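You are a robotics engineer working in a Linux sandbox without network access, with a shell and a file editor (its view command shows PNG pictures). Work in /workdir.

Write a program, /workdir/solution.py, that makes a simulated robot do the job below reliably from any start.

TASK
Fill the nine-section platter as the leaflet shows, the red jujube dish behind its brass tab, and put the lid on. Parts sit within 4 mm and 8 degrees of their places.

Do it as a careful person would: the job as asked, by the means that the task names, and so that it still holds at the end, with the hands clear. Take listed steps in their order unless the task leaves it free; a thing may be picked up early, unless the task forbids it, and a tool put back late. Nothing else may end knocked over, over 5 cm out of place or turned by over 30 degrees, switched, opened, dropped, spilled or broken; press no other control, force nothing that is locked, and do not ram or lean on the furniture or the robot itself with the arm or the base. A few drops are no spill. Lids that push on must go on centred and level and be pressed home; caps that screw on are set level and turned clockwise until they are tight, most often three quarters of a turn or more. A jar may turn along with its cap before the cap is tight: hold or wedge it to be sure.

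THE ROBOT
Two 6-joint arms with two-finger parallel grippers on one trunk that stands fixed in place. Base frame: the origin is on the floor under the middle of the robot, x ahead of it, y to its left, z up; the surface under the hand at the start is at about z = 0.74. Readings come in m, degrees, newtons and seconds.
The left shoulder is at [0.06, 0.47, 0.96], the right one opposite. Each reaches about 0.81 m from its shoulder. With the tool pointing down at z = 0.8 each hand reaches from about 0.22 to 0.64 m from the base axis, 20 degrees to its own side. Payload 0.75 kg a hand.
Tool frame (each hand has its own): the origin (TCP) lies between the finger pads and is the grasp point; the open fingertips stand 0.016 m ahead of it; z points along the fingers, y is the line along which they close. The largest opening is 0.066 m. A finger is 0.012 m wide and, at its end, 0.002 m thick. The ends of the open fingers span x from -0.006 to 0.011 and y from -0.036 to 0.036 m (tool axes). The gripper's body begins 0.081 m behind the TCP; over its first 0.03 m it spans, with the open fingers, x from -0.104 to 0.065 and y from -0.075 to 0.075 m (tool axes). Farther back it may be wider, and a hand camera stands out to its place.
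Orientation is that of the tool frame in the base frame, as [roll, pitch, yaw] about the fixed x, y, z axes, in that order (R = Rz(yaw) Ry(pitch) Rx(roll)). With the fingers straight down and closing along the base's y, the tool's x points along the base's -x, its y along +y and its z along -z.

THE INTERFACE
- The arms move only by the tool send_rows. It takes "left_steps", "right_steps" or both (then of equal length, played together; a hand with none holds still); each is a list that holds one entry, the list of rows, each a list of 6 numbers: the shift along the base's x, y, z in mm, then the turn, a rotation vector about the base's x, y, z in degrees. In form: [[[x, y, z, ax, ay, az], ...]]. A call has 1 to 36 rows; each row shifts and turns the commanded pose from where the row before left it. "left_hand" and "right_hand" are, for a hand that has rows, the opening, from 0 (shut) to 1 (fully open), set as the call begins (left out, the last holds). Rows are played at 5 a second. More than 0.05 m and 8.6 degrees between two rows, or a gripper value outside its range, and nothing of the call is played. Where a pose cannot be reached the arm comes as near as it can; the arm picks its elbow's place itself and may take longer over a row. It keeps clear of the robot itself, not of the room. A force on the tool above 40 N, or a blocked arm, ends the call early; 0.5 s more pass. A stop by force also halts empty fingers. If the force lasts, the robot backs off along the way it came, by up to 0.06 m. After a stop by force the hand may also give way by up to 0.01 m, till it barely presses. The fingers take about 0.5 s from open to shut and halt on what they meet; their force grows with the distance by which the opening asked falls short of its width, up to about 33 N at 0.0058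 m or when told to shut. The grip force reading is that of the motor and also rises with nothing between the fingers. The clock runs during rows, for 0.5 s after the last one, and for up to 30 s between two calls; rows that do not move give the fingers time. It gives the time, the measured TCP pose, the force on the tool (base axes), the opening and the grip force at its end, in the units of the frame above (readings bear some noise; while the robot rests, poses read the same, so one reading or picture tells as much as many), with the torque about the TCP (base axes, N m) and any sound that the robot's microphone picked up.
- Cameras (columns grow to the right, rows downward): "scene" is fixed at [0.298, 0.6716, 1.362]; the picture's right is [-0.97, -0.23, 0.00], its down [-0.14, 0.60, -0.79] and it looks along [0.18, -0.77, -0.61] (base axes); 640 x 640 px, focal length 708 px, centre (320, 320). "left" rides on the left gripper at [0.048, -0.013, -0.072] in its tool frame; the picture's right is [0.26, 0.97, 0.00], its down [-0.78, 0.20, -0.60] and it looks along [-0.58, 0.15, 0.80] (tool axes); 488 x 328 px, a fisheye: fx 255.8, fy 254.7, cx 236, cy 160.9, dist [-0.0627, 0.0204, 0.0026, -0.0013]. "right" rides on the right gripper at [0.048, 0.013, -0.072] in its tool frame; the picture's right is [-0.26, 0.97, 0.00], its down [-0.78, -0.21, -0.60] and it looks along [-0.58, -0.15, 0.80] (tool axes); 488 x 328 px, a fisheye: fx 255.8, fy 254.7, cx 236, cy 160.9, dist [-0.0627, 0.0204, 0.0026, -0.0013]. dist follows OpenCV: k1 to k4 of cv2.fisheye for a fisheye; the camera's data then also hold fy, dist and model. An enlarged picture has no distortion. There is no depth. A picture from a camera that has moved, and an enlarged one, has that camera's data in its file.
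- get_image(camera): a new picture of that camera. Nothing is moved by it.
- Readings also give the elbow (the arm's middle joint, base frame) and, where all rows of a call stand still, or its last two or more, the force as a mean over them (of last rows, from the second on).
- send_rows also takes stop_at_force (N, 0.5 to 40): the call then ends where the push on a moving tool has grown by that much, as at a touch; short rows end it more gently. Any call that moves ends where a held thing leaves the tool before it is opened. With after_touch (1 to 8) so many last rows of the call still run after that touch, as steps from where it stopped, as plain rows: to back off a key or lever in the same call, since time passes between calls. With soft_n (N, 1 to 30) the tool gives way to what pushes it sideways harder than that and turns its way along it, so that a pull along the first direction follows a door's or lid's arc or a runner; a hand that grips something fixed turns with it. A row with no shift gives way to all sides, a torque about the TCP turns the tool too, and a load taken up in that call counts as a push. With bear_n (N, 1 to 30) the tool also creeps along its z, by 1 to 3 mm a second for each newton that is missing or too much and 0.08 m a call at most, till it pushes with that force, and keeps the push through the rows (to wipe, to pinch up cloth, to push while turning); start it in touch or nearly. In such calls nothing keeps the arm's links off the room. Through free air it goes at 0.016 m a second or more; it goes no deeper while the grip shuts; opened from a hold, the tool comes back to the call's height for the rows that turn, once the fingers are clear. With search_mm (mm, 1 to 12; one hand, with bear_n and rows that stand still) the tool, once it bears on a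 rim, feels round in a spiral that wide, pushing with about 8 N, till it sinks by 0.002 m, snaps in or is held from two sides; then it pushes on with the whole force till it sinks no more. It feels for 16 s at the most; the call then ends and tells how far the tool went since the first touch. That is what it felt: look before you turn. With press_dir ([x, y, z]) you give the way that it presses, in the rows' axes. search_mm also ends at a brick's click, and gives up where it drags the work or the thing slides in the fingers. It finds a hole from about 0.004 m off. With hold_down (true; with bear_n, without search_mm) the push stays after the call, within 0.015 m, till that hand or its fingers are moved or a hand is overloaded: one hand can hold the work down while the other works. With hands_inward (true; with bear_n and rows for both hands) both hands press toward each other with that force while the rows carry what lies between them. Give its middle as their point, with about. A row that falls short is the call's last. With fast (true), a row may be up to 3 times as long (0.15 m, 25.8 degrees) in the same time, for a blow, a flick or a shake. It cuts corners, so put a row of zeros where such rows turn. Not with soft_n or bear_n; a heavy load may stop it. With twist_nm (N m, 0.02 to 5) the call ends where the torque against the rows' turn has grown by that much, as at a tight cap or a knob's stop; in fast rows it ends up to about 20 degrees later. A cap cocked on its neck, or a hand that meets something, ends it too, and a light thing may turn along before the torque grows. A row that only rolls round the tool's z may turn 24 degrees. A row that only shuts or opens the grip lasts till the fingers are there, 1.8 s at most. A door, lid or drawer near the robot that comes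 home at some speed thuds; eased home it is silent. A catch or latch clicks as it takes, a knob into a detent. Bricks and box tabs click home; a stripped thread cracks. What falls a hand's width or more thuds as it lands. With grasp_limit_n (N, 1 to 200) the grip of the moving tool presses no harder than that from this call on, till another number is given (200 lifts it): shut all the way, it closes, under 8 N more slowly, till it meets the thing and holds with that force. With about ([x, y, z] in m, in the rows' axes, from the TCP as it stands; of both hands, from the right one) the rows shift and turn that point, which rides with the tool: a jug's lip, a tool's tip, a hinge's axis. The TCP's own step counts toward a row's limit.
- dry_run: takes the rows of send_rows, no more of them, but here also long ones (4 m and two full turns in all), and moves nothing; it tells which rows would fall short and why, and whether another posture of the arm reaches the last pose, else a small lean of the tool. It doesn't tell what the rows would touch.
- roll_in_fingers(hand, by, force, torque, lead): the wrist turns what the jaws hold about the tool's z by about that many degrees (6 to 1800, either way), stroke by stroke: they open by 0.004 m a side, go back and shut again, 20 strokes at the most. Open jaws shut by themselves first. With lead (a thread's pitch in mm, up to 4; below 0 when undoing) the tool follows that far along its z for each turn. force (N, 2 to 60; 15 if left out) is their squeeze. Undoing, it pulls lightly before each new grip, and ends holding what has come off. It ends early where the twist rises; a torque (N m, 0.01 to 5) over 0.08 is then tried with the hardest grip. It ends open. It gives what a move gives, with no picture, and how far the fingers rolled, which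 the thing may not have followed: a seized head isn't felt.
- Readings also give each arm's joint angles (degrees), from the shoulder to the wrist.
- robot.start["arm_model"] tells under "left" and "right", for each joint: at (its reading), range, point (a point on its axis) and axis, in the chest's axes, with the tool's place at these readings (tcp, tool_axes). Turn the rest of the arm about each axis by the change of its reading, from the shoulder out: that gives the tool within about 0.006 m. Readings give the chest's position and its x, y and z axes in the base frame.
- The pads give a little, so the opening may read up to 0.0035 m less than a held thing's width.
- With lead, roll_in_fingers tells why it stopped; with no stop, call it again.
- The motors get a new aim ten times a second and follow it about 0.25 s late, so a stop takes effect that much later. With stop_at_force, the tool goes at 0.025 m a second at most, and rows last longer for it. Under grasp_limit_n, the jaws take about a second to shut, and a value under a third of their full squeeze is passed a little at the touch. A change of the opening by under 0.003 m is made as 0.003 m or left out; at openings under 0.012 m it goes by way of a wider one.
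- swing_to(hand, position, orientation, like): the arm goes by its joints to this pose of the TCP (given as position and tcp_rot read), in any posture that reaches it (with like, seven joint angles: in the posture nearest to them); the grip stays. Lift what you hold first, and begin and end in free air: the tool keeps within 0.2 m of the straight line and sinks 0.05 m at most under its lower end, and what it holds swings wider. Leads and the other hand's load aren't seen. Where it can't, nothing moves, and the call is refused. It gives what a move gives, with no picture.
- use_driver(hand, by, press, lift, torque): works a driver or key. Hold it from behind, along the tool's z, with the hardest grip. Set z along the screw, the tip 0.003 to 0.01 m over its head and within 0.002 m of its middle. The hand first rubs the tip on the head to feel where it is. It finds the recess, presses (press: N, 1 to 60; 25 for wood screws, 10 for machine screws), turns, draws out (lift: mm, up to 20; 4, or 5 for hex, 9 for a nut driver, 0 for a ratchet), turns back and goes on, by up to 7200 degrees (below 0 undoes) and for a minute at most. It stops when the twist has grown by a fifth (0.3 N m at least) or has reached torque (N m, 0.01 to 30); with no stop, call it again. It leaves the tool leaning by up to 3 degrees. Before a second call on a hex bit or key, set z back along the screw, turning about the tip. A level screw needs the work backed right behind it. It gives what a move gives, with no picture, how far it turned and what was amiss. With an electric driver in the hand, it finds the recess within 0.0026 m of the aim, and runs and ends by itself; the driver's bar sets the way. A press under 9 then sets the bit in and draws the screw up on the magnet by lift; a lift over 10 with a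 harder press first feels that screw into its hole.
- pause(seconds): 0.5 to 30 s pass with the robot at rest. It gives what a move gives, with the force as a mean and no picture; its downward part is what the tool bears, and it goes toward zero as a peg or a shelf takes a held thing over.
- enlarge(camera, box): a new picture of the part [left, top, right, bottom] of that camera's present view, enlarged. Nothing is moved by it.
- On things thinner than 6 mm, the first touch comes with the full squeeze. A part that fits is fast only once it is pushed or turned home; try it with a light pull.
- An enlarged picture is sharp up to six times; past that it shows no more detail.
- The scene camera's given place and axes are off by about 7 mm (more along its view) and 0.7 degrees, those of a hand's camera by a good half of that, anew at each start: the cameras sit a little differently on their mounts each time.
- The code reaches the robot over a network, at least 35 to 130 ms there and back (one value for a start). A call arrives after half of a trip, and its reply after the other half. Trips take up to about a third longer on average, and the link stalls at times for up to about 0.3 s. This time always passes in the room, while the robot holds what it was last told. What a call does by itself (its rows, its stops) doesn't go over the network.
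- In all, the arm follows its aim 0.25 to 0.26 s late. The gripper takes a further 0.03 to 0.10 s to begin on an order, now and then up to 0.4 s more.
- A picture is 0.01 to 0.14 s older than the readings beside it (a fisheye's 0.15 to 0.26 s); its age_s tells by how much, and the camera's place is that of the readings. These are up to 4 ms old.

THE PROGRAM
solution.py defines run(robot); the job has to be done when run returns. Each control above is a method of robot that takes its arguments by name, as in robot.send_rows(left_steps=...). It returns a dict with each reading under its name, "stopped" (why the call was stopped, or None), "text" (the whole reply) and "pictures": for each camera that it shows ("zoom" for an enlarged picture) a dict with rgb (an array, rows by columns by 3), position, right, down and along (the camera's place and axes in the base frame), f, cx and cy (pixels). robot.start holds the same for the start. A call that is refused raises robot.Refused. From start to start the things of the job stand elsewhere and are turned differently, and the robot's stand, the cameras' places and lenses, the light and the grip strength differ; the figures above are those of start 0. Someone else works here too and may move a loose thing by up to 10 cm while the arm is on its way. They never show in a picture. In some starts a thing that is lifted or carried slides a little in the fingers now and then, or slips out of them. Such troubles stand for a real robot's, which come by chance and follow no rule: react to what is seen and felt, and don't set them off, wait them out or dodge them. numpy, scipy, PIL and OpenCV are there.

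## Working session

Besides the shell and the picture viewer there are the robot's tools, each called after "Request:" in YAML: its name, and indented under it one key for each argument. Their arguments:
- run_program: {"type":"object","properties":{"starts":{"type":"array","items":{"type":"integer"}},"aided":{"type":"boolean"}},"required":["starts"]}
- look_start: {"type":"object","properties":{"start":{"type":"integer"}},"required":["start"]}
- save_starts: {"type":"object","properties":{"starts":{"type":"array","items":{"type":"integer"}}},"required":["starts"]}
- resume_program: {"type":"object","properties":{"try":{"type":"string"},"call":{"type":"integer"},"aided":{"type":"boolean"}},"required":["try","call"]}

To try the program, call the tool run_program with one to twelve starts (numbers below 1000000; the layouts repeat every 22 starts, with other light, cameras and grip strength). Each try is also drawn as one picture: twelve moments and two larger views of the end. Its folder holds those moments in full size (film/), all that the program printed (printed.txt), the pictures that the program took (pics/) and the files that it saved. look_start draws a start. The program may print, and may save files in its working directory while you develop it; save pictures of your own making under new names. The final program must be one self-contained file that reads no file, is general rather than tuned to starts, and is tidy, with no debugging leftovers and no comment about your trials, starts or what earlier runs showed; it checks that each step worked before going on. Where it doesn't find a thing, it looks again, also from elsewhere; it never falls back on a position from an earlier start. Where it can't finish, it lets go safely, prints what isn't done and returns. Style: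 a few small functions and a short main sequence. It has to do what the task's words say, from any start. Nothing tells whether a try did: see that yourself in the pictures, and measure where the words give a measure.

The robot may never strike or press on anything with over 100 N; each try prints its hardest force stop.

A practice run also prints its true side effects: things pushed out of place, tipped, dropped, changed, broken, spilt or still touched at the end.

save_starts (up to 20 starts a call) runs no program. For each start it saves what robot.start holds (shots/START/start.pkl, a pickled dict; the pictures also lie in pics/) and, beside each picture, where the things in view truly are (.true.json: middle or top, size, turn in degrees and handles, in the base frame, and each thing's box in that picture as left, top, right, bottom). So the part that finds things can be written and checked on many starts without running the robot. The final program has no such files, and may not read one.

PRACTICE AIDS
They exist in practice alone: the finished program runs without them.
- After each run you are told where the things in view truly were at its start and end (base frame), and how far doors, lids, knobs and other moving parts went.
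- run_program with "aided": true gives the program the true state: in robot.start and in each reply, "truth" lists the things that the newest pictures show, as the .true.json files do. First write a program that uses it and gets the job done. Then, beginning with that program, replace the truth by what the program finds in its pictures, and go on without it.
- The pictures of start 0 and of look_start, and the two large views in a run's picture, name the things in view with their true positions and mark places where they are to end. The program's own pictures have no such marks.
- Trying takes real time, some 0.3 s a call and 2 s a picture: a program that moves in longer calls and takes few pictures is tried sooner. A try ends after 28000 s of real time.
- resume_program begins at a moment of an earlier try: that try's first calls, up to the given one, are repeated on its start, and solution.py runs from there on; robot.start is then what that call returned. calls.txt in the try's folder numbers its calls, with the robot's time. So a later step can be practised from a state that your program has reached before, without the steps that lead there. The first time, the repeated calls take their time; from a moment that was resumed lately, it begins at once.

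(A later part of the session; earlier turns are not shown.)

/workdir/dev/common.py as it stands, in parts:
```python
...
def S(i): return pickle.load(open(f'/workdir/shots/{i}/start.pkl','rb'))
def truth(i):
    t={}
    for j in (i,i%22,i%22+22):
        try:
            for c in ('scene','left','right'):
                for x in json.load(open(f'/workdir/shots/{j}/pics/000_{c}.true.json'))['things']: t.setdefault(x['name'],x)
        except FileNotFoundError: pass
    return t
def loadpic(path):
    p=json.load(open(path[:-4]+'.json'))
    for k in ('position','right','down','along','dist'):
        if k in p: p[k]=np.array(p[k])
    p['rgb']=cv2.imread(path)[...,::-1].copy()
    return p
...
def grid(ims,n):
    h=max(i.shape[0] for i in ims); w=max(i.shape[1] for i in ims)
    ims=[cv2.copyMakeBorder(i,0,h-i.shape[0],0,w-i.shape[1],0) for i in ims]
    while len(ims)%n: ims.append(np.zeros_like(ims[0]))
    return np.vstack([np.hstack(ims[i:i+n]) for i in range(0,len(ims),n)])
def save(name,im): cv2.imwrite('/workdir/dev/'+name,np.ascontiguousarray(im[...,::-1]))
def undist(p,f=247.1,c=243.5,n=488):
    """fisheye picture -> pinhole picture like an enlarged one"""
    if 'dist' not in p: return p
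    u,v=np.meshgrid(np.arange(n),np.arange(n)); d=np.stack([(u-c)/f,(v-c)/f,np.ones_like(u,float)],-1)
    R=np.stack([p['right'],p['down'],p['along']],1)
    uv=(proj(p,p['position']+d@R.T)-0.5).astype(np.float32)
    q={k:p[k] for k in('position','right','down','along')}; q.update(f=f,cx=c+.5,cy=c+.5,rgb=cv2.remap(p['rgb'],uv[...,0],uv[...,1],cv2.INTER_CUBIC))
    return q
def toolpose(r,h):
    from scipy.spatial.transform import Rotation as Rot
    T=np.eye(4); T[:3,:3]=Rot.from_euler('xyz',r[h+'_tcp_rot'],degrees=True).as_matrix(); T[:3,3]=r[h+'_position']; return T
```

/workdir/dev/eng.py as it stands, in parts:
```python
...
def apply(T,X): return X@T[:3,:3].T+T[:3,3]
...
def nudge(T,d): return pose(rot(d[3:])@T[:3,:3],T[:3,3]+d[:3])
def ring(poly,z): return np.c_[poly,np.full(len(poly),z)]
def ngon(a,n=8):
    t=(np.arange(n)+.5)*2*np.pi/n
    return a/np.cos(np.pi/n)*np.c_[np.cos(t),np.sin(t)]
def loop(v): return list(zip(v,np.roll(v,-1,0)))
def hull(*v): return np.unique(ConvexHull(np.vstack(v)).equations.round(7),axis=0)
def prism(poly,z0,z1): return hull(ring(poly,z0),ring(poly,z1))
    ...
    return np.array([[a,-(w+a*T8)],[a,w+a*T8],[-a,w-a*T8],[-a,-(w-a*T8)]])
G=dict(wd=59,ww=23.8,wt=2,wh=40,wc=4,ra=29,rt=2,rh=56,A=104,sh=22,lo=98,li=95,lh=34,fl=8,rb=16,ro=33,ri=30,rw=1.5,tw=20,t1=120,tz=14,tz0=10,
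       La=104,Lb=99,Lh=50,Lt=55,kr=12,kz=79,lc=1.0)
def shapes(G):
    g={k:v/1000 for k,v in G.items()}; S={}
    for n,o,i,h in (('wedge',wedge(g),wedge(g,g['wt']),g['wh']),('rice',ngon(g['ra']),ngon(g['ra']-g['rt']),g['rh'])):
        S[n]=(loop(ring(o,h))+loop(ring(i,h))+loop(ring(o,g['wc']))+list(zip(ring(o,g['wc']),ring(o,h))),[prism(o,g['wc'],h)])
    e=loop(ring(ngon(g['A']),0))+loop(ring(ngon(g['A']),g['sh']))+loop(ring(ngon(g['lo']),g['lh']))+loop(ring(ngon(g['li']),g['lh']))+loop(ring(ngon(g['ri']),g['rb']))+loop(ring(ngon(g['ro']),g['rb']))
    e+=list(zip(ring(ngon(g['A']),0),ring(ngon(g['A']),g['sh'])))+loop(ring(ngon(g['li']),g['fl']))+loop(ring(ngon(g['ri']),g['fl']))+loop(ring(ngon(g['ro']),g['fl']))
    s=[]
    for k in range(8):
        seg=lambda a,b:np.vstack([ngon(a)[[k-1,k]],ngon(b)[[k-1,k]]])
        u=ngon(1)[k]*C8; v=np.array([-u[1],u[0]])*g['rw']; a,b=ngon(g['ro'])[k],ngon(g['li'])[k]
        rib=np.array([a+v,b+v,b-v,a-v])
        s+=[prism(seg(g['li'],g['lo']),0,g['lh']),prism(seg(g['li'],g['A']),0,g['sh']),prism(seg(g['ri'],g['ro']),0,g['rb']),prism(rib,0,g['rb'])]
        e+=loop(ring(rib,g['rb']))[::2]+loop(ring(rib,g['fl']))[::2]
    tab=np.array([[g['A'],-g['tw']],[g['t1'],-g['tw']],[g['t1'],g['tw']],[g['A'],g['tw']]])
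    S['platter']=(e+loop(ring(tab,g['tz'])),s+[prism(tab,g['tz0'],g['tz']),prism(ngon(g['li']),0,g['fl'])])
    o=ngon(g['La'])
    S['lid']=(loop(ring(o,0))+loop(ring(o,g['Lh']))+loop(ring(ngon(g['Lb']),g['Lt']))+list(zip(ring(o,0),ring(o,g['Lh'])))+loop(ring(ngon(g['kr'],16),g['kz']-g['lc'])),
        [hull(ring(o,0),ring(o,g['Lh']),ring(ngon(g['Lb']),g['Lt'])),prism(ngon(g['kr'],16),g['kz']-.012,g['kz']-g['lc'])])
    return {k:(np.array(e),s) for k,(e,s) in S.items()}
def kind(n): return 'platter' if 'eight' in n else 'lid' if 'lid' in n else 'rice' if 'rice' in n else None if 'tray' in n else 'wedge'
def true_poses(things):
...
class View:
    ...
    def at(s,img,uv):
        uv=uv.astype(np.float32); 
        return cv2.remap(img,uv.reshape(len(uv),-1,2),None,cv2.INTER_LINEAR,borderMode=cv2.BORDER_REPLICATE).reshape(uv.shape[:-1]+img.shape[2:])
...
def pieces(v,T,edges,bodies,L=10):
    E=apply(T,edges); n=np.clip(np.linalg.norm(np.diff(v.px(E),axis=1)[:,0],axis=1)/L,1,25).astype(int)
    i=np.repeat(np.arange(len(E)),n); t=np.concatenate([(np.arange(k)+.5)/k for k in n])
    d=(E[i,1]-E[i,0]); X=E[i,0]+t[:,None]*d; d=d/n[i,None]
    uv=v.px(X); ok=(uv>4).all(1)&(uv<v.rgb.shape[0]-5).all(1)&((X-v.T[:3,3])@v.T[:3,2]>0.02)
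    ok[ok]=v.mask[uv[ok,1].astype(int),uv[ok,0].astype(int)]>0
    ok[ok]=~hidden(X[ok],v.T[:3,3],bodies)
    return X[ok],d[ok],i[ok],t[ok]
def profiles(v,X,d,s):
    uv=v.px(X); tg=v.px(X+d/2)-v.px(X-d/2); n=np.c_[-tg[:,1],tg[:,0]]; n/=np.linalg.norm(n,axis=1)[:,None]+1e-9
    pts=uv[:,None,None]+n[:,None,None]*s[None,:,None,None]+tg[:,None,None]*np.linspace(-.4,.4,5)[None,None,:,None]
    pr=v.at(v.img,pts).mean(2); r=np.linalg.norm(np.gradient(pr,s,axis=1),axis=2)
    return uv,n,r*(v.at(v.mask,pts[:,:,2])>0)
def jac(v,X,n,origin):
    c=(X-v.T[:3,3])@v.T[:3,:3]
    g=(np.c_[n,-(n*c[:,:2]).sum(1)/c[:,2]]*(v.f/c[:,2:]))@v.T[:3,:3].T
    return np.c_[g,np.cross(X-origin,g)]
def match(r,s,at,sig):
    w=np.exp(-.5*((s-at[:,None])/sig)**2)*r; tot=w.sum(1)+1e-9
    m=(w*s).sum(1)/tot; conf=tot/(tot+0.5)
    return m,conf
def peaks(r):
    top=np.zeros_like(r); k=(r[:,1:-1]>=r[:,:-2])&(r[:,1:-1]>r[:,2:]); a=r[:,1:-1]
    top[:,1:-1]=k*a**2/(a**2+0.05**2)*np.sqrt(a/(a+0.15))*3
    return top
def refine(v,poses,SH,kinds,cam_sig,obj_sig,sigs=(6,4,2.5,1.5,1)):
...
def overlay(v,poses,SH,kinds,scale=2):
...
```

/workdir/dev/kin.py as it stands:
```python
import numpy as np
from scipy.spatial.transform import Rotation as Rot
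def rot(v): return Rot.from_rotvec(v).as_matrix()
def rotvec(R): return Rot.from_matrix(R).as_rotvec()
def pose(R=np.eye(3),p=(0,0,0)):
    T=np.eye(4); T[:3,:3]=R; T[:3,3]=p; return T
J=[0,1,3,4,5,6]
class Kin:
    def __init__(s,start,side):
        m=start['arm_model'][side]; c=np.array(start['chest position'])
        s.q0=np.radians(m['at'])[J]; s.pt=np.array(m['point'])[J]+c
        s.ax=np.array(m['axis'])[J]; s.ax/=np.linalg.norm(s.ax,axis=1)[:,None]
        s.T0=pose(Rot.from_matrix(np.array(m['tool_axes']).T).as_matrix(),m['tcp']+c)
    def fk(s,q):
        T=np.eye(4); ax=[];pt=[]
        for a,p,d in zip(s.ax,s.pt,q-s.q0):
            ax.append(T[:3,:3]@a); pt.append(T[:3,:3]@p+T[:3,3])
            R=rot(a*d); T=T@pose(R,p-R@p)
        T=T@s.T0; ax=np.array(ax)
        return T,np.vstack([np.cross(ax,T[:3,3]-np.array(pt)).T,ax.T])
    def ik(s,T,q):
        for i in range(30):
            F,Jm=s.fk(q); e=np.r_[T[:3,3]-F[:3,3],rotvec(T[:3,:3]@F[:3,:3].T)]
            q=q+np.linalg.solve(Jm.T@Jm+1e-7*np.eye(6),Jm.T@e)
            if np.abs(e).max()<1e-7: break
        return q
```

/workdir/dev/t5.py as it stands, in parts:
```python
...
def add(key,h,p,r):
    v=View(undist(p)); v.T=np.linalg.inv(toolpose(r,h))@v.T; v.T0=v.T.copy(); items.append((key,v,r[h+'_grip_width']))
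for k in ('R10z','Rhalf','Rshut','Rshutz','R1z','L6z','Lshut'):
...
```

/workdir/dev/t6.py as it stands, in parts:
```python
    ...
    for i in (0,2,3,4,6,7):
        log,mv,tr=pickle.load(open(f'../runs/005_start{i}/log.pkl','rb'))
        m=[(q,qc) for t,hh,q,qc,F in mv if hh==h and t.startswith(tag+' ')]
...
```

View /workdir/dev/a.png

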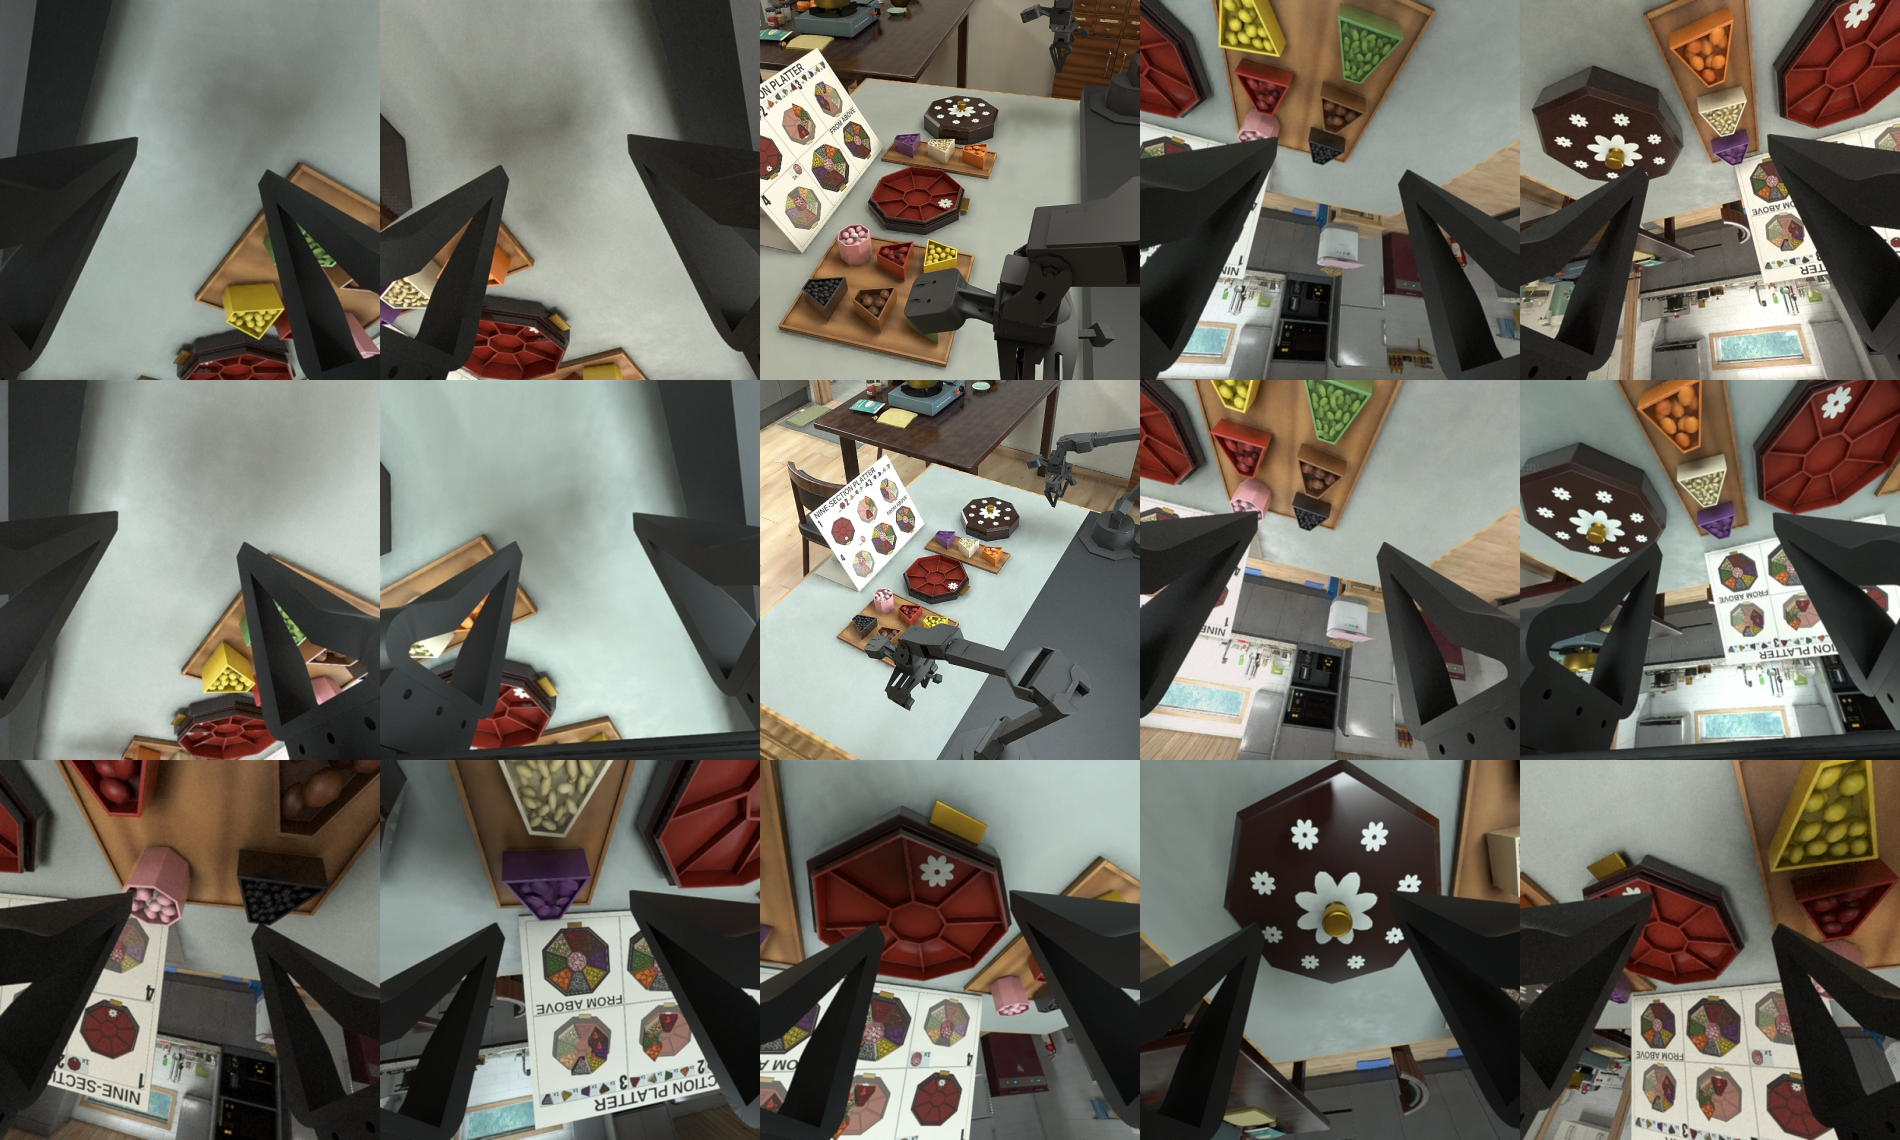

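```bash
cd /workdir/dev; cat > t8.py <<'E'
from common import *; from eng import *
np.set_printoptions(precision=2,suppress=True,linewidth=170)
items=[]
for i in (0,2,3,4,6,7):
    log,mv,tr=pickle.load(open(f'../runs/005_start{i}/log.pkl','rb'))
    for t,h,p,r,_ in log:
        if t.startswith('cal'):
            v=View(p); v.T=np.linalg.inv(toolpose(r,h))@v.T; v.T0=v.T.copy(); items.append(((i,h),v,r[h+'_grip_width']))
keys=sorted(set(k for k,_,_ in items)); cam={k:np.zeros(6) for k in keys}
g=np.array([7.7,-2,-0.3,1.2,13.1,12,-13.7,2.8])  # xa, xb, y inner at tip, thickness, Cx, Cy, Dx, Dy
def edges(g,w):
    A=[g[0],g[2],16];B=[g[1],g[2],16];A2=[g[0],g[2]+g[3],16];C=[g[4],g[5],-10];D=[g[6],g[7],-20]
    E=np.array([[A,B],[A2,C],[B,D]])/1000+[0,w/2,0]
    return np.vstack([E,E*[1,-1,1]])
for key,v,w in items:
    if w<0.06: continue
    X,dd,ei,t=pieces(v,np.eye(4),edges(g,w),[],6); s=np.arange(-45,45.1,1.); uv,n,r=profiles(v,X,dd,s)
    r=cv2.GaussianBlur(np.minimum(r,.3),(5,1),1.5); Jm=-jac(v,X,n,0)[:,:3]
    D=np.stack(np.meshgrid(*[np.arange(-12,12.1,1)/1000]*3),-1).reshape(-1,3)
    sc=r[np.arange(len(X)),np.clip(np.round(D@Jm.T+45),0,90).astype(int)].mean(1); cam[key][:3]=D[sc.argmax()]; print(key,D[sc.argmax()]*1000,sc.max())
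for sig in (3,2,2,1.5,1,1,1,1,1,1,1,1):
    N=len(g)+6*len(keys); H=np.zeros((N,N)); b=np.zeros(N); rs=[]
    for key,v,w in items:
        v.T=nudge(v.T0,cam[key]); E=edges(g,w); X,dd,ei,t=pieces(v,np.eye(4),E,[],6)
        if w<0.04: k=(ei%3==1)&(t<.6); X,dd,ei,t=X[k],dd[k],ei[k],t[k]
        s=np.arange(-3*sig-2,3*sig+2,.25); uv,n,r=profiles(v,X,dd,s); r=peaks(r*0.3); m,c=match(r,s,np.zeros(len(X)),sig)
        Jm=np.zeros((len(X),N)); o=len(g)+6*keys.index(key); Jm[:,o:o+6]=-jac(v,X,n,v.T[:3,3]); Jx=jac(v,X,n,0)[:,:3]
        for j in range(len(g)):
            dE=edges(g+np.eye(len(g))[j],w)-E; Jm[:,j]=(Jx*(dE[ei,0]*(1-t[:,None])+dE[ei,1]*t[:,None])).sum(1)
        c=c/sig**2*4; H+=Jm.T@(c[:,None]*Jm); b+=Jm.T@(c*m); rs.append(np.median(np.abs(m)))
    pr=np.r_[np.full(len(g),1/5.**2),np.tile(np.r_[[1/.0025**2]*3,[1/.004**2]*3],len(keys))]
    x=np.linalg.solve(H+np.diag(pr),b-pr*np.r_[np.zeros(len(g)),np.concatenate([cam[k] for k in keys])])
    g=g+x[:len(g)]
    for j,k in enumerate(keys): cam[k]=cam[k]+x[len(g)+6*j:len(g)+6*j+6]
print(sig,g,np.median(rs),np.array(rs))
C=np.array([cam[k] for k in keys]); C[:,:3]*=1000; C[:,3:]=np.degrees(C[:,3:]); print(C, C.mean(0))
pickle.dump(cam,open('mount.pkl','wb'))
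E
python3 t8.py
```

```text
(0, 'left') [ 0. -6.  6.] 0.19801036
(0, 'right') [0. 3. 0.] 0.22912239
(2, 'left') [ 3.  4. -1.] 0.21431012
(2, 'right') [ 5. -2. -9.] 0.21905512
(3, 'left') [3. 2. 3.] 0.21590598
(3, 'right') [1. 1. 2.] 0.20165743
(4, 'left') [-7.  1.  4.] 0.19878522
(4, 'right') [-11.   1.   8.] 0.2066049
(6, 'left') [-1. -3.  2.] 0.24806717
(6, 'right') [-3.  3.  3.] 0.23132645
(7, 'left') [-7. -1.  2.] 0.19779623
(7, 'right') [ 0.  0. -2.] 0.22933221
1 [  9.7    0.25  -1.04   1.87  15.04  12.07 -12.39   2.33] 0.2499294635260296 [0.25 0.62 0.5  0.25 0.   0.   0.5  0.75 0.5  0.25 0.25 0.25 0.25 0.28 0.74 0.2  0.25 0.07 0.5  0.5  0.25 0.37 0.   0.   0.87 0.25 0.25 0.25 0.25 0.   0.25 0.5  0.74
 0.25 0.19 0.24]
[[ 1.16 -5.35  7.78  0.4  -0.16 -0.11]
 [ 1.34  1.72  1.45 -0.27  0.06 -0.31]
 [ 3.79  4.52  1.98  0.04 -0.07  0.09]
 [ 6.66 -2.95 -7.36 -0.11  0.07 -0.19]
 [ 4.57  2.28  4.93 -0.07 -0.09 -0.07]
 [ 1.95  0.97  4.19 -0.08  0.21 -0.  ]
 [-5.32  0.61  5.16  0.25 -0.01 -0.46]
 [-8.78  0.7   9.14 -0.06  0.08  0.27]
 [ 0.02 -2.67  3.95 -0.21  0.36  0.21]
 [-2.02  2.23  5.82 -0.   -0.   -0.46]
 [-4.61 -0.37  3.61  0.1  -0.32  0.06]
 [ 1.23 -0.72  0.39  0.17  0.12 -0.25]] [-0.    0.08  3.42  0.01  0.02 -0.1 ]
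```

```bash
cd /workdir/dev; cat > t9.py <<'E'
from common import *; from eng import *
np.set_printoptions(precision=2,suppress=True,linewidth=170)
g=np.array([9.7,.25,-1.04,1.87,15.04,12.07,-12.39,2.33])
def edges(g,w):
    A=[g[0],g[2],16];B=[g[1],g[2],16];A2=[g[0],g[2]+g[3],16];C=[g[4],g[5],-10];D=[g[6],g[7],-20]
    E=np.array([[A,B],[C,A2],[B,D]])/1000+[0,w/2,0]
    return np.vstack([E,E[:,::-1]*[1,-1,1]])
out=[]
for i in range(40):
  st=S(i)
  for h in('left','right'):
    v=View(undist(st['pictures'][h])); v.T=np.linalg.inv(toolpose(st,h))@v.T; T0=v.T.copy(); w=st[h+'_grip_width']
    for R,step in((16,1.5),(4,.5),(1.5,.15)):
        X,dd,ei,t=pieces(v,np.eye(4),edges(g,w),[],6); s=np.arange(-70,70.1,.5); uv,n,r=profiles(v,X,dd,s)
        r=cv2.GaussianBlur(np.minimum(r,.15),(0,1),step*3,sigmaY=1e-3) if 0 else cv2.sepFilter2D(np.minimum(r,.2).astype(np.float32),-1,cv2.getGaussianKernel(21,step*3),np.ones(1)); Jm=-jac(v,X,n,0)[:,:3]
        D=np.stack(np.meshgrid(*[np.arange(-R,R+.01,step)/1000]*3),-1).reshape(-1,3)
        sc=r[np.arange(len(X)),np.clip(np.round(2*D@Jm.T+140),0,280).astype(int)].mean(1); v.T[:3,3]+=D[sc.argmax()]
    out.append(np.r_[(v.T-T0)[:3,3]*1000,sc.max()])
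o=np.array(out); print(np.sort(o[:,3])); k=o[:,3]>0.13; print(k.sum(),o[k].mean(0),o[k].std(0),np.abs(o[k]).max(0))
print(o[[0,1,4,5,6,7,8,9,12,13,14,15]])
E
python3 t9.py
```

```text
[0.14 0.16 0.17 0.17 0.17 0.17 0.17 0.17 0.17 0.17 0.18 0.18 0.18 0.18 0.18 0.18 0.18 0.18 0.18 0.18 0.18 0.18 0.18 0.18 0.18 0.18 0.18 0.18 0.18 0.18 0.18 0.19 0.19
 0.19 0.19 0.19 0.19 0.19 0.19 0.19 0.19 0.19 0.19 0.19 0.19 0.19 0.19 0.19 0.19 0.19 0.19 0.19 0.19 0.19 0.19 0.19 0.19 0.19 0.19 0.19 0.19 0.19 0.19 0.2  0.2  0.2
 0.2  0.2  0.2  0.2  0.2  0.2  0.2  0.2  0.2  0.2  0.2  0.2  0.2  0.2 ]
80 [-0.04  0.25  2.78  0.19] [3.21 2.63 4.45 0.01] [ 9.5   7.35 14.45  0.2 ]
[[ 1.8  -5.8   7.15  0.19]
 [ 1.    3.5   2.6   0.19]
 [ 3.15  5.15  1.9   0.19]
 [ 5.   -2.15 -7.45  0.19]
 [ 4.3   2.5   3.95  0.19]
 [ 0.8   0.35  3.55  0.18]
 [-5.15  0.35  5.5   0.18]
 [-8.15 -0.15  8.25  0.18]
 [ 1.   -3.15  3.8   0.2 ]
 [-1.2   3.15  5.4   0.18]
 [-4.35 -0.15  2.75  0.19]
 [ 0.3   0.35 -0.25  0.19]]
```

```bash
cd /workdir/dev; cat >> eng.py <<'E'
FING=np.array([[9.7,-1,13.3],[.25,-1,13.3],[9.7,.9,13.3],[15,12.1,-12.7],[-12.4,2.3,-22.7],[20,20,-30],[21,33,-43],[-19,4,-50],[-19,4,-70],[19,40,-60],[-19,40,-70]])/1000
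def fingers(w): return [(FING+[0,w/2,0])*[1,s,1] for s in(1,-1)]
def mask_fingers(v,tool,w,grow=5):
    for F in fingers(w):
        h=cv2.convexHull(v.px(apply(tool,F)).astype(np.int32)); cv2.fillConvexPoly(v.mask,h,0); cv2.polylines(v.mask,[h],True,0,2*grow)
def calibrate(v,w):
    E=np.vstack([F[[[0,1],[2,3],[1,4]]] for F in fingers(w)])
    for R,step in((16,1.5),(4,.5),(1.5,.15)):
        X,dd,ei,t=pieces(v,np.eye(4),E,[],6); s=np.arange(-70,70.1,.5); uv,n,r=profiles(v,X,dd,s)
        r=cv2.sepFilter2D(np.minimum(r,.2).astype(np.float32),-1,cv2.getGaussianKernel(21,step*3),np.ones(1)); Jm=-jac(v,X,n,0)[:,:3]
        D=np.stack(np.meshgrid(*[np.arange(-R,R+.01,step)/1000]*3),-1).reshape(-1,3)
        sc=r[np.arange(len(X)),np.clip(np.round(2*D@Jm.T+140),0,280).astype(int)].mean(1); v.T[:3,3]+=D[sc.argmax()]
    return v.T,sc.max()
def oriented(v,blur=2.0,n=12):
    gx,gy=cv2.Sobel(v.img,cv2.CV_32F,1,0)/8,cv2.Sobel(v.img,cv2.CV_32F,0,1)/8; out=[]
    y,x=np.mgrid[-6:7,-6:7]
    for a in np.arange(n)*np.pi/n:
        c,s=float(np.cos(a)),float(np.sin(a)); k=np.exp(-.5*((x*c+y*s)/0.6)**2-.5*((y*c-x*s)/3.0)**2)
        g=cv2.filter2D(gx*c+gy*s,-1,(k/k.sum()).astype(np.float32)); out.append(np.sqrt((g*g).sum(2)))
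    out=np.array(out); out=np.maximum(out-np.roll(out,n//2,0),0); out=out/(out+0.06)
    res=[]
    for o in out:
        o=cv2.GaussianBlur(cv2.dilate(o,np.ones((3,3))),(0,0),blur); o=o-0.7*cv2.GaussianBlur(o,(0,0),12)
        res.append(o*v.mask)
    res=np.array(res); res[:,[0,-1]]=0; res[:,:,[0,-1]]=0
    return res
def score(v,O,X,d,Ts):
    A=np.linalg.inv(v.T)@Ts; A=A.astype(np.float32)
    def px(P):
        c=A[:,:3,:3]@P.T.astype(np.float32)+A[:,:3,3:]; return np.float32(v.f)*c[:,:2]/np.maximum(c[:,2:],1e-3)+v.c[:,None].astype(np.float32)
    a=px(X); t=px(X+d*.1)-a
    k=np.round(np.arctan2(t[:,0],-t[:,1])*len(O)/np.pi).astype(int)%len(O); a=np.clip(np.round(a),0,O.shape[1]-1).astype(int)
    return O[k,a[:,1],a[:,0]].mean(1)
E
cat > t10.py <<'E'
from common import *; from eng import *
import time
np.set_printoptions(precision=1,suppress=True,linewidth=170)
SH=shapes(G); data=[]; ims=[]
for i in (0,2,3,4,6,7):
    log,mv,tr=pickle.load(open(f'../runs/005_start{i}/log.pkl','rb')); M={}
    for t,h,p,r,_ in log:
        if h=='scene': continue
        v=View(p); T=toolpose(r,h)
        if t=='cal1.0': v.T=np.linalg.inv(T)@v.T; M[h],_=calibrate(v,r[h+'_grip_width'])
        if t.startswith('cal'): continue
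        t0=time.time()
        v.T=T@M[h]; mask_fingers(v,T,r[h+'_grip_width']); P=true_poses(truth(i).values()); kinds={n:kind(n) for n in P}
        bodies=[(P[n],SH[kinds[n]][1]) for n in P]; pc=[pieces(v,P[n],SH[kinds[n]][0],bodies,20) for n in P]
        X=np.vstack([a[0] for a in pc]); d=np.vstack([a[1] for a in pc]); O=oriented(v)
        for R,st in((7,.7),(1.5,.3)):
            g=np.arange(-R,R+.01,st); D=np.radians(np.stack(np.meshgrid(g,g,g[::2]),-1).reshape(-1,3))@v.T[:3,:3].T
            Ts=np.tile(np.eye(4),(len(D),1,1)); Ts[:,:3,:3]=rot(D); Ts[:,:3,3]=v.T[:3,3]-Ts[:,:3,:3]@v.T[:3,3]
            sc=score(v,O,X,d,Ts); v.T=np.linalg.inv(Ts[sc.argmax()])@v.T
        tot,info,res,w=refine(v,P,SH,kinds,np.r_[[.01]*3,[.04]*3],np.r_[.0005,.0005,.0001,.001,.001,.008],sigs=(6,4,3,2,1.5,1,1))
        Tt=v.T@np.linalg.inv(M[h]); e=np.r_[(Tt-T)[:3,3]*1000,np.degrees(rotvec(Tt[:3,:3]@T[:3,:3].T))]
        if i in(0,2,4): print(i,h,t,e,len(w),round((w>.5).mean(),2),round(time.time()-t0,1))
        data.append((i,h,t,v,P,T,Tt,r,(w>.5).mean()))
        if i==2 and t!='p2': ims.append(overlay(v,P,SH,kinds,1))
pickle.dump(data,open('fits.pkl','wb'))
save('a.png',grid(ims,4))
E
python3 t10.py
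```

```text
0 left survey [ 0.2  2.7 -0.   1.3  1.2  2.5] 362 0.98 0.5
0 right survey [-2.6 -2.  -2.   1.2  0.9 -4.3] 486 0.99 0.5
0 left p0 [-0.8  5.4  1.9  1.1  2.6  1.8] 561 0.99 0.5
0 right p0 [-0.4 -3.2  0.7  0.2  1.9 -4.5] 544 0.99 0.5
0 left p1 [-1.   3.6  1.2  0.9  2.2  2. ] 365 0.99 0.5
0 right p1 [-0.7 -1.6  0.6  0.4  1.6 -4.6] 361 0.95 0.4
0 left p2 [1.  2.9 0.6 1.6 1.9 1.8] 211 0.99 0.4
0 right p2 [ 0.9 -0.5  1.2  0.1  1.4 -4.2] 329 0.97 0.4
0 left p3 [-1.2  3.1 -1.8  0.2  2.1  1.9] 218 1.0 0.4
0 right p3 [-0.  -2.8  0.   1.5  1.9 -4.4] 249 0.94 0.4
0 right plat [-0.7 -3.9 -4.1  0.9  1.3 -4.2] 441 0.98 0.5
0 right lid [-3.2  0.3  4.   1.3  0.2 -4.6] 164 0.94 0.4
0 left plat [ 0.1  5.1 -3.8  1.3  1.3  1.8] 475 0.97 0.5
2 left survey [-5.6 -9.5  5.9 -1.1 -1.5 -1. ] 317 0.97 0.4
2 right survey [ 0.6 -5.4 -1.9 -1.4  1.6 -1.5] 492 0.98 0.5
2 left p0 [-4.  -5.1  1.8 -1.  -1.2 -0.3] 578 0.99 0.5
2 right p0 [ 0.1 -4.9  1.4 -0.9  2.6 -1.1] 525 0.96 0.5
2 left p1 [-2.8 -5.   1.4 -1.  -1.4 -0.1] 428 0.97 0.5
2 right p1 [ 0.4 -3.4  0.9 -0.8  2.5 -1. ] 381 0.92 0.5
2 left p2 [-2.  -5.6  0.9 -1.2 -1.9 -0.4] 277 0.98 0.4
2 right p2 [-2.2 -1.5  1.  -0.9  1.3 -1. ] 346 0.92 0.5
2 left p3 [-6.  -6.2  5.9 -0.7 -2.3 -0.4] 214 0.97 0.4
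2 right p3 [-2.1 -1.7 -1.4 -1.1  0.8 -0.9] 241 0.97 0.4
2 right plat [ 3.4 -5.7  0.6 -1.3  3.4 -1.2] 503 0.92 0.5
2 right lid [-2.6  1.4  4.2  0.4  1.6 -1. ] 162 0.89 0.4
2 left plat [-6.1 -6.6  1.9 -1.7 -1.9 -0.5] 473 0.97 0.5
4 left survey [-0.7 -1.9  0.7  0.5  1.1 -0.1] 347 0.99 0.5
4 right survey [-1.   7.5  3.7 -0.2 -1.9 -0. ] 447 0.97 0.5
4 left p0 [-0.7  2.1  0.7 -0.6  1.2 -0.1] 544 0.99 0.6
4 right p0 [-0.4  2.1 -2.1 -1.1 -1.9 -0.2] 522 0.95 0.5
4 left p1 [-0.4  0.6  1.2 -0.6  1.  -0.1] 451 0.98 0.5
4 right p1 [-1.6  4.8 -2.9 -1.7 -3.  -0.6] 404 0.95 0.5
4 left p2 [ 0.4  1.3  0.6 -0.6  0.8 -0.2] 267 1.0 0.5
4 right p2 [-0.4  4.8  1.2 -1.7 -2.  -0.4] 365 0.91 0.5
4 left p3 [-0.4 -0.2 -0.2  0.7  0.4  1.4] 198 0.99 0.4
4 right p3 [-4.7  7.8  2.7 -1.1 -2.3 -0.3] 201 0.99 0.4
4 right plat [ 0.4  5.6  3.6 -0.3 -0.6 -0.3] 482 0.95 0.5
4 right lid [-2.6  2.2  3.7 -2.4 -1.9 -0.2] 129 0.9 0.4
4 left plat [-0.1  2.4 -3.1 -0.4  0.1 -0.5] 407 0.98 0.5
```

View /workdir/dev/a.png

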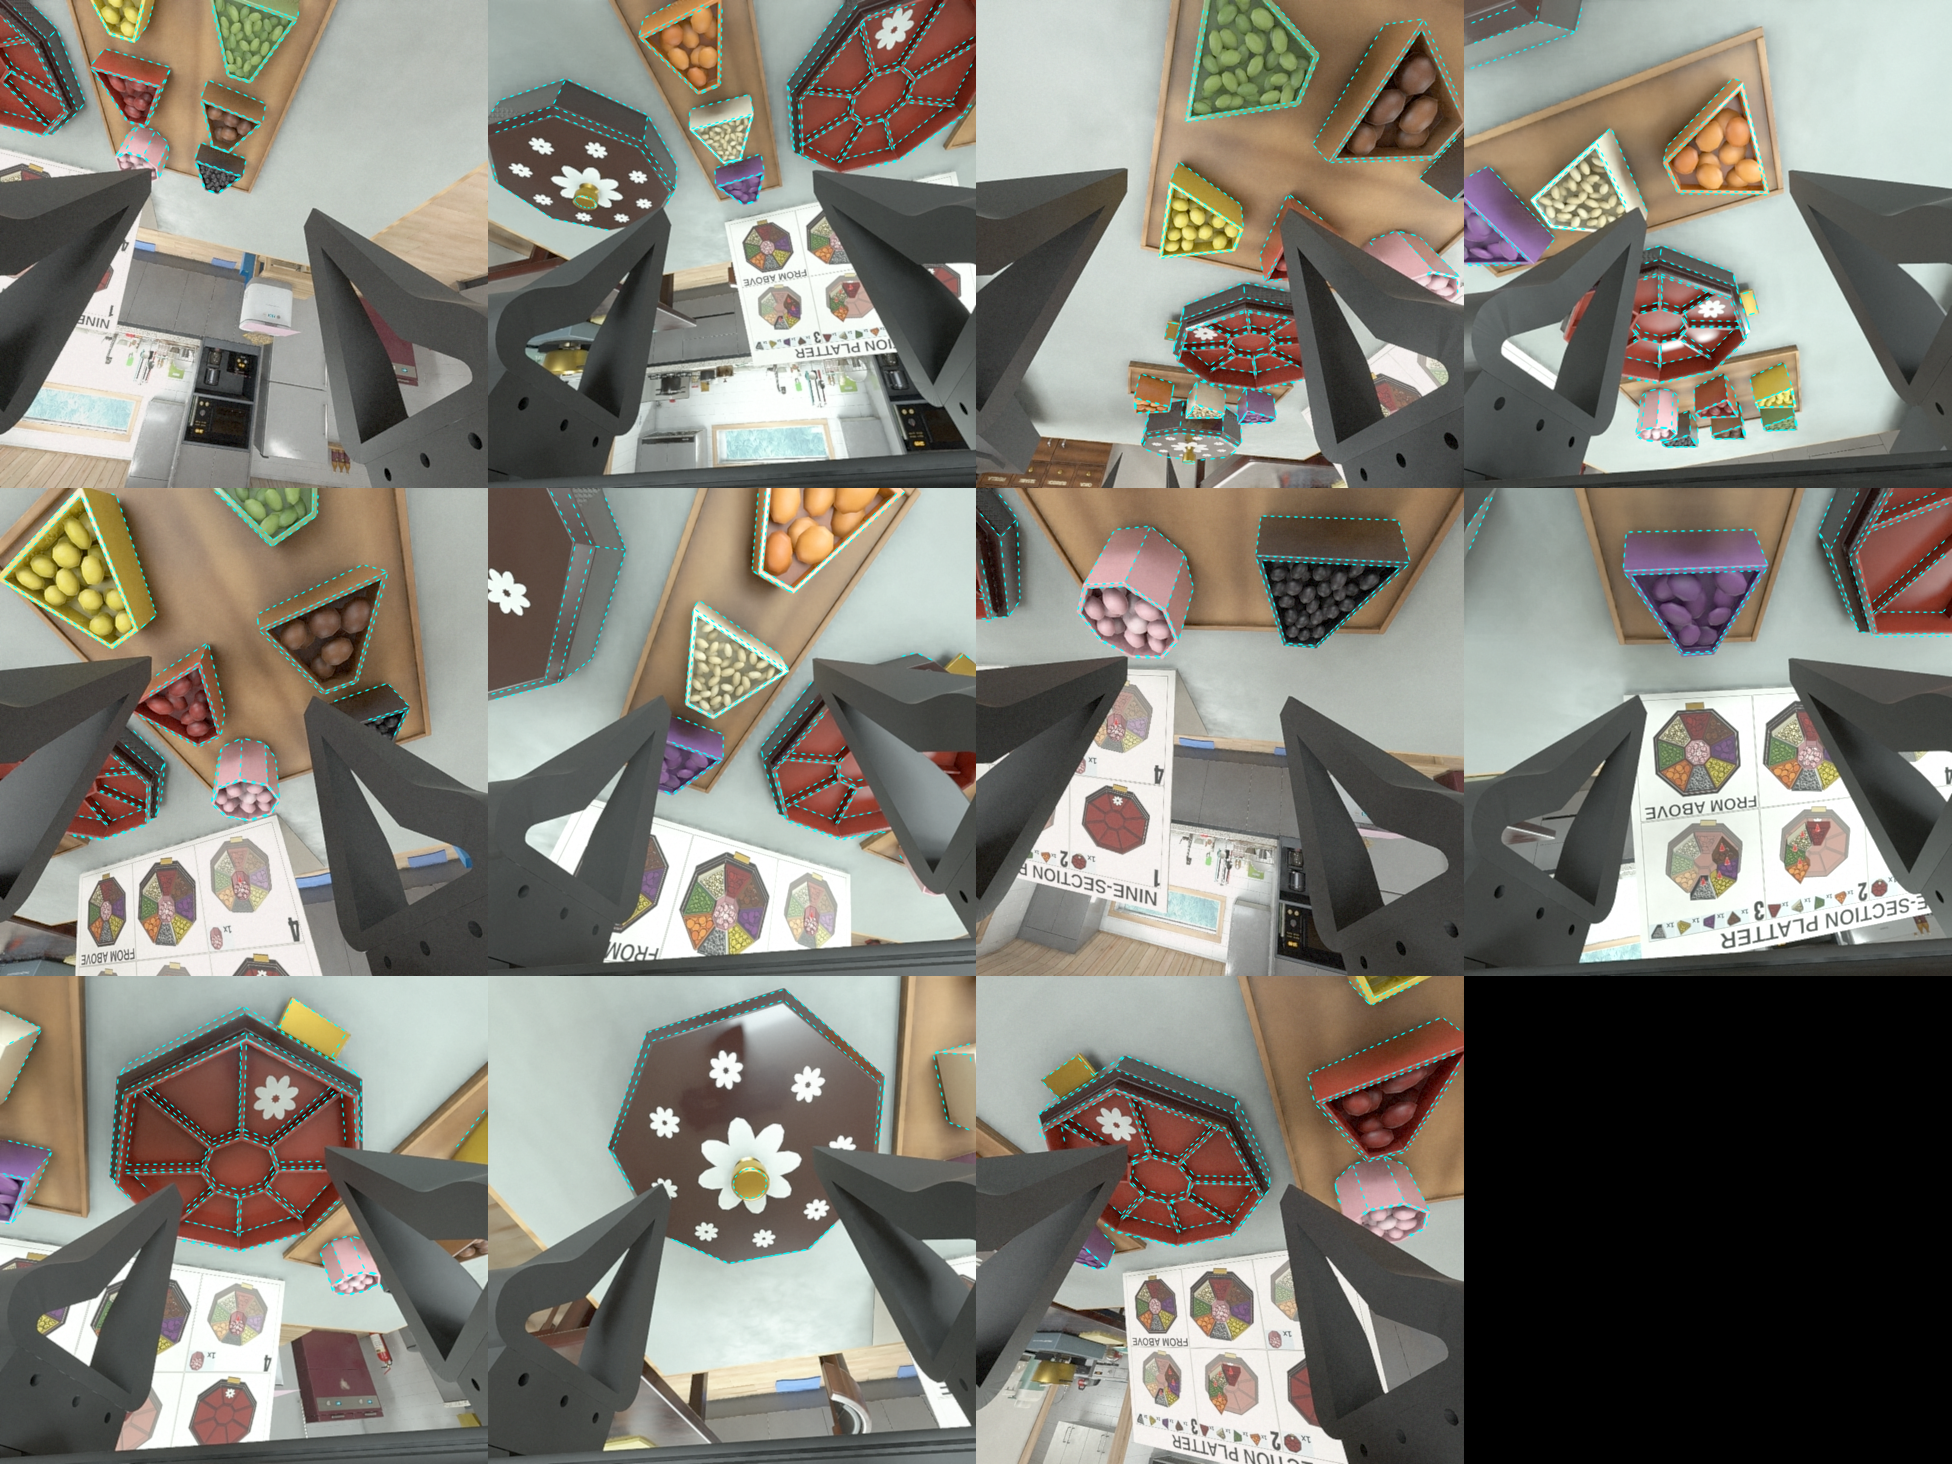

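```bash
cd /workdir/dev; python3 - <<'E'
import re
s=open('eng.py').read()
s=s.replace("lo=98,li=95,lh=34,fl=8,rb=16,ro=33,ri=30,rw=1.5,tw=20,t1=120,tz=14,tz0=10,","lo=96,li=94.5,lh=34,ls=98,lz=30,fl=7,rb=17,ro=33,ri=30.5,rw=1.2,tw=20,t1=120,tz=18,tz0=15,rc=5,")
s=s.replace("La=104,Lb=99,Lh=50,Lt=55,kr=12,kz=79,lc=1.0","La=104,Lb=98,Lh=49,Lt=54,kr=14,kz=79,lc=1.0")
s=s.replace("    s=[]\n    for k in range(8):","    e+=loop(ring(ngon(g['ls']),g['sh']))+loop(ring(ngon(g['ls']),g['lz']))\n    s=[]\n    for k in range(8):")
s=s.replace("s+=[prism(seg(g['li'],g['lo']),0,g['lh']),","s+=[hull(ring(seg(g['li'],g['lo']),g['lh']),ring(seg(g['li'],g['ls']),g['lz']),ring(seg(g['li'],g['ls']),0)),")
open('eng.py','w').write(s)
E
cat > t11.py <<'E'
from common import *; from eng import *
import sys
np.set_printoptions(precision=1,suppress=True,linewidth=170)
data=[(v,P) for i,h,t,v,P,T,Tt,r,q in pickle.load(open('fits.pkl','rb')) if q>.85 and (t in('plat','lid','p1','p3') or i<3)]
SH=shapes(G); OS=np.r_[.0005,.0005,.0001,.001,.001,.008]
for k in (6,7,8,9):
    v=View(loadpic(f'/workdir/runs/003_start1/pics/00{k}_zoom.png')); P=true_poses(truth(1).values()); kinds={n:kind(n) for n in P}
    refine(v,P,SH,kinds,np.r_[[.007]*3,[.012]*3],OS,sigs=(25,18,12,8,6,4,3)); data+=[(v,P)]*3
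free=[k for k in G if k not in('wh','rh','A','La','lh','kz','lc','tz0','rc','t1')]
for sig in (2,1.5,1,1,.8):
    SH=shapes(G); dS=[shapes({**G,k:G[k]+1}) for k in free]; n=len(free); H=np.eye(n)/4; b=np.zeros(n)
    for v,P in data:
        kinds={a:kind(a) for a in P}; tot,info,m,w=refine(v,P,SH,kinds,np.r_[[.01]*3,[.04]*3],OS,sigs=(sig,))
        N=n+6+6*len(info); rows=[]
        for j,(nm,X,uv,nn,ei,t) in enumerate(info):
            Jm=np.zeros((len(X),N)); Jm[:,n:n+6]=-jac(v,X,nn,v.T[:3,3]); Jm[:,n+6+6*j:n+12+6*j]=Jo=jac(v,X,nn,P[nm][:3,3]); E=SH[kinds[nm]][0]
            for a in range(n):
                dE=dS[a][kinds[nm]][0]-E; Jm[:,a]=(Jo[:,:3]*((dE[ei,0]*(1-t[:,None])+dE[ei,1]*t[:,None])@P[nm][:3,:3].T)).sum(1)
            rows.append(Jm*(np.linalg.norm(X-v.T[:3,3],axis=1)/v.f<0.0009)[:,None])
        Jm=np.vstack(rows); A=Jm.T@(w[:,None]*Jm); c=Jm.T@(w*m); A[n:,n:]+=np.diag(1/np.concatenate([np.r_[[.01]*3,[.04]*3]]+[OS*[2,2,2,1,1,2]]*len(info))**2)
        Kk=A[:n,n:]@np.linalg.inv(A[n:,n:]); H+=A[:n,:n]-Kk@A[n:,:n]; b+=c[:n]-Kk@c[n:]
    x=np.linalg.solve(H,b)
    for k,dx in zip(free,x): G[k]=round(float(G[k]+1.3*dx),2)
    print({k:G[k] for k in free})
json.dump(G,open('G.json','w'))
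SH=shapes(G); ims=[]
for v,P in (data[-12],data[-6]): ims.append(overlay(v,P,SH,{a:kind(a) for a in P},1.4))
v,P=data[-6]; g=np.arange(-450,450)*0.00025; X=np.stack(np.broadcast_arrays(g[None,:],-g[:,None],G['Lt']/1000),-1)
top=v.at(v.rgb,v.px(apply(P['platter lid'],X))); ims.append(top); np.save('lidtop.npy',top)
v,P=data[-12]; X[...,2]=G['fl']/1000; ims.append(v.at(v.rgb,v.px(apply(P['eight-sided platter'],X))))
save('a.png',grid(ims,2))
E
time python3 t11.py
```

```text
{'wd': 58.86, 'ww': 23.63, 'wt': 2.12, 'wc': 3.84, 'ra': 29.18, 'rt': 2.14, 'sh': 21.94, 'lo': 95.72, 'li': 94.79, 'ls': 97.97, 'lz': 30.08, 'fl': 7.07, 'rb': 17.08, 'ro': 32.93, 'ri': 30.66, 'rw': 1.1, 'tw': 20.37, 'tz': 16.38, 'Lb': 97.59, 'Lh': 47.34, 'Lt': 53.79, 'kr': 13.8}
{'wd': 58.95, 'ww': 23.61, 'wt': 2.35, 'wc': 3.95, 'ra': 29.23, 'rt': 2.33, 'sh': 22.01, 'lo': 95.56, 'li': 94.81, 'ls': 97.92, 'lz': 30.35, 'fl': 7.23, 'rb': 17.12, 'ro': 32.92, 'ri': 30.78, 'rw': 1.07, 'tw': 20.72, 'tz': 15.64, 'Lb': 97.3, 'Lh': 46.42, 'Lt': 53.48, 'kr': 13.72}
{'wd': 58.97, 'ww': 23.6, 'wt': 2.44, 'wc': 4.13, 'ra': 29.22, 'rt': 2.43, 'sh': 22.12, 'lo': 95.5, 'li': 94.75, 'ls': 97.92, 'lz': 30.5, 'fl': 7.33, 'rb': 17.09, 'ro': 32.89, 'ri': 30.85, 'rw': 1.11, 'tw': 20.96, 'tz': 15.33, 'Lb': 97.17, 'Lh': 46.23, 'Lt': 53.36, 'kr': 13.75}
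{'wd': 58.94, 'ww': 23.58, 'wt': 2.46, 'wc': 4.22, 'ra': 29.21, 'rt': 2.46, 'sh': 22.18, 'lo': 95.43, 'li': 94.73, 'ls': 97.91, 'lz': 30.55, 'fl': 7.36, 'rb': 17.08, 'ro': 32.88, 'ri': 30.89, 'rw': 1.14, 'tw': 21.23, 'tz': 15.14, 'Lb': 97.08, 'Lh': 46.04, 'Lt': 53.26, 'kr': 13.78}
{'wd': 58.89, 'ww': 23.56, 'wt': 2.45, 'wc': 4.31, 'ra': 29.18, 'rt': 2.45, 'sh': 22.25, 'lo': 95.33, 'li': 94.7, 'ls': 97.9, 'lz': 30.55, 'fl': 7.39, 'rb': 17.09, 'ro': 32.89, 'ri': 30.92, 'rw': 1.18, 'tw': 21.24, 'tz': 15.0, 'Lb': 97.0, 'Lh': 45.82, 'Lt': 53.16, 'kr': 13.77}Traceback (most recent call last):
  File "/workdir/dev/t11.py", line 26, in <module>
    SH=shapes(G); ims=[]
  File "/workdir/dev/eng.py", line 35, in shapes
    S['platter']=(e+loop(ring(tab,g['tz'])),s+[prism(tab,g['tz0'],g['tz']),prism(ngon(g['li']),0,g['fl'])])
                                               ~~~~~^^^^^^^^^^^^^^^^^^^^^^
  File "/workdir/dev/eng.py", line 13, in prism
    def prism(poly,z0,z1): return hull(ring(poly,z0),ring(poly,z1))
                                  ~~~~^^^^^^^^^^^^^^^^^^^^^^^^^^^^^
  File "/workdir/dev/eng.py", line 12, in hull
    def hull(*v): return np.unique(ConvexHull(np.vstack(v)).equations.round(7),axis=0)
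                                   ~~~~~~~~~~^^^^^^^^^^^^^^
  File "scipy/spatial/_qhull.pyx", line 2492, in scipy.spatial._qhull.ConvexHull.__init__
  File "scipy/spatial/_qhull.pyx", line 356, in scipy.spatial._qhull._Qhull.__init__
scipy.spatial._qhull.QhullError: QH6154 Qhull precision error: Initial simplex is flat (facet 1 is coplanar with the interior point)

While executing:  | qhull i Qt
Options selected for Qhull 2020.2.r 2020/08/31:
  run-id 1513812087  incidence  Qtriangulate  _pre-merge  _zero-centrum
  _max-width 0.042  Error-roundoff 1.3e-16  _one-merge 9.2e-16
  _near-inside 4.6e-15  Visible-distance 2.6e-16  U-max-coplanar 2.6e-16
  Width-outside 5.3e-16  _wide-facet 1.6e-15  _maxoutside 1.1e-15

The input to qhull appears to be less than 3 dimensional, or a
computation has overflowed.

Qhull could not construct a clearly convex simplex from points:
- p3(v4):   0.1 0.021 0.015
- p2(v3):  0.12 0.021 0.015
- p1(v2):  0.12 -0.021 0.015
- p0(v1):   0.1 -0.021 0.015

The center point is coplanar with a facet, or a vertex is coplanar
with a neighboring facet.  The maximum round off error for
computing distances is 1.3e-16.  The center point, facets and distances
to the center point are as follows:

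center point    0.112        0    0.015

facet p2 p1 p0 distance=    0
facet p3 p1 p0 distance=    0
facet p3 p2 p0 distance=    0
facet p3 p2 p1 distance=    0

These points either have a maximum or minimum x-coordinate, or
they maximize the determinant for k coordinates.  Trial points
are first selected from points that maximize a coordinate.

The min and max coordinates for each dimension are:
  0:     0.104      0.12  difference= 0.016
  1:  -0.02124   0.02124  difference= 0.04248
  2:     0.015     0.015  difference=    0

If the input should be full dimensional, you have several options that
may determine an initial simplex:
  - use 'QJ'  to joggle the input and make it full dimensional
  - use 'QbB' to scale the points to the unit cube
  - use 'QR0' to randomly rotate the input for different maximum points
  - use 'Qs'  to search all points for the initial simplex
  - use 'En'  to specify a maximum roundoff error less than 1.3e-16.
  - trace execution with 'T3' to see the determinant for each point.

If the input is lower dimensional:
  - use 'QJ' to joggle the input and make it full dimensional
  - use 'Qbk:0Bk:0' to delete coordinate k from the input.  You should
    pick the coordinate with the least range.  The hull will have the
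    correct topology.
  - determine the flat containing the points, rotate the points
    into a coordinate plane, and delete the other coordinates.
  - add one or more points to make the input full dimensional.


real	0m10.988s
user	0m20.868s
sys	0m0.271s
```

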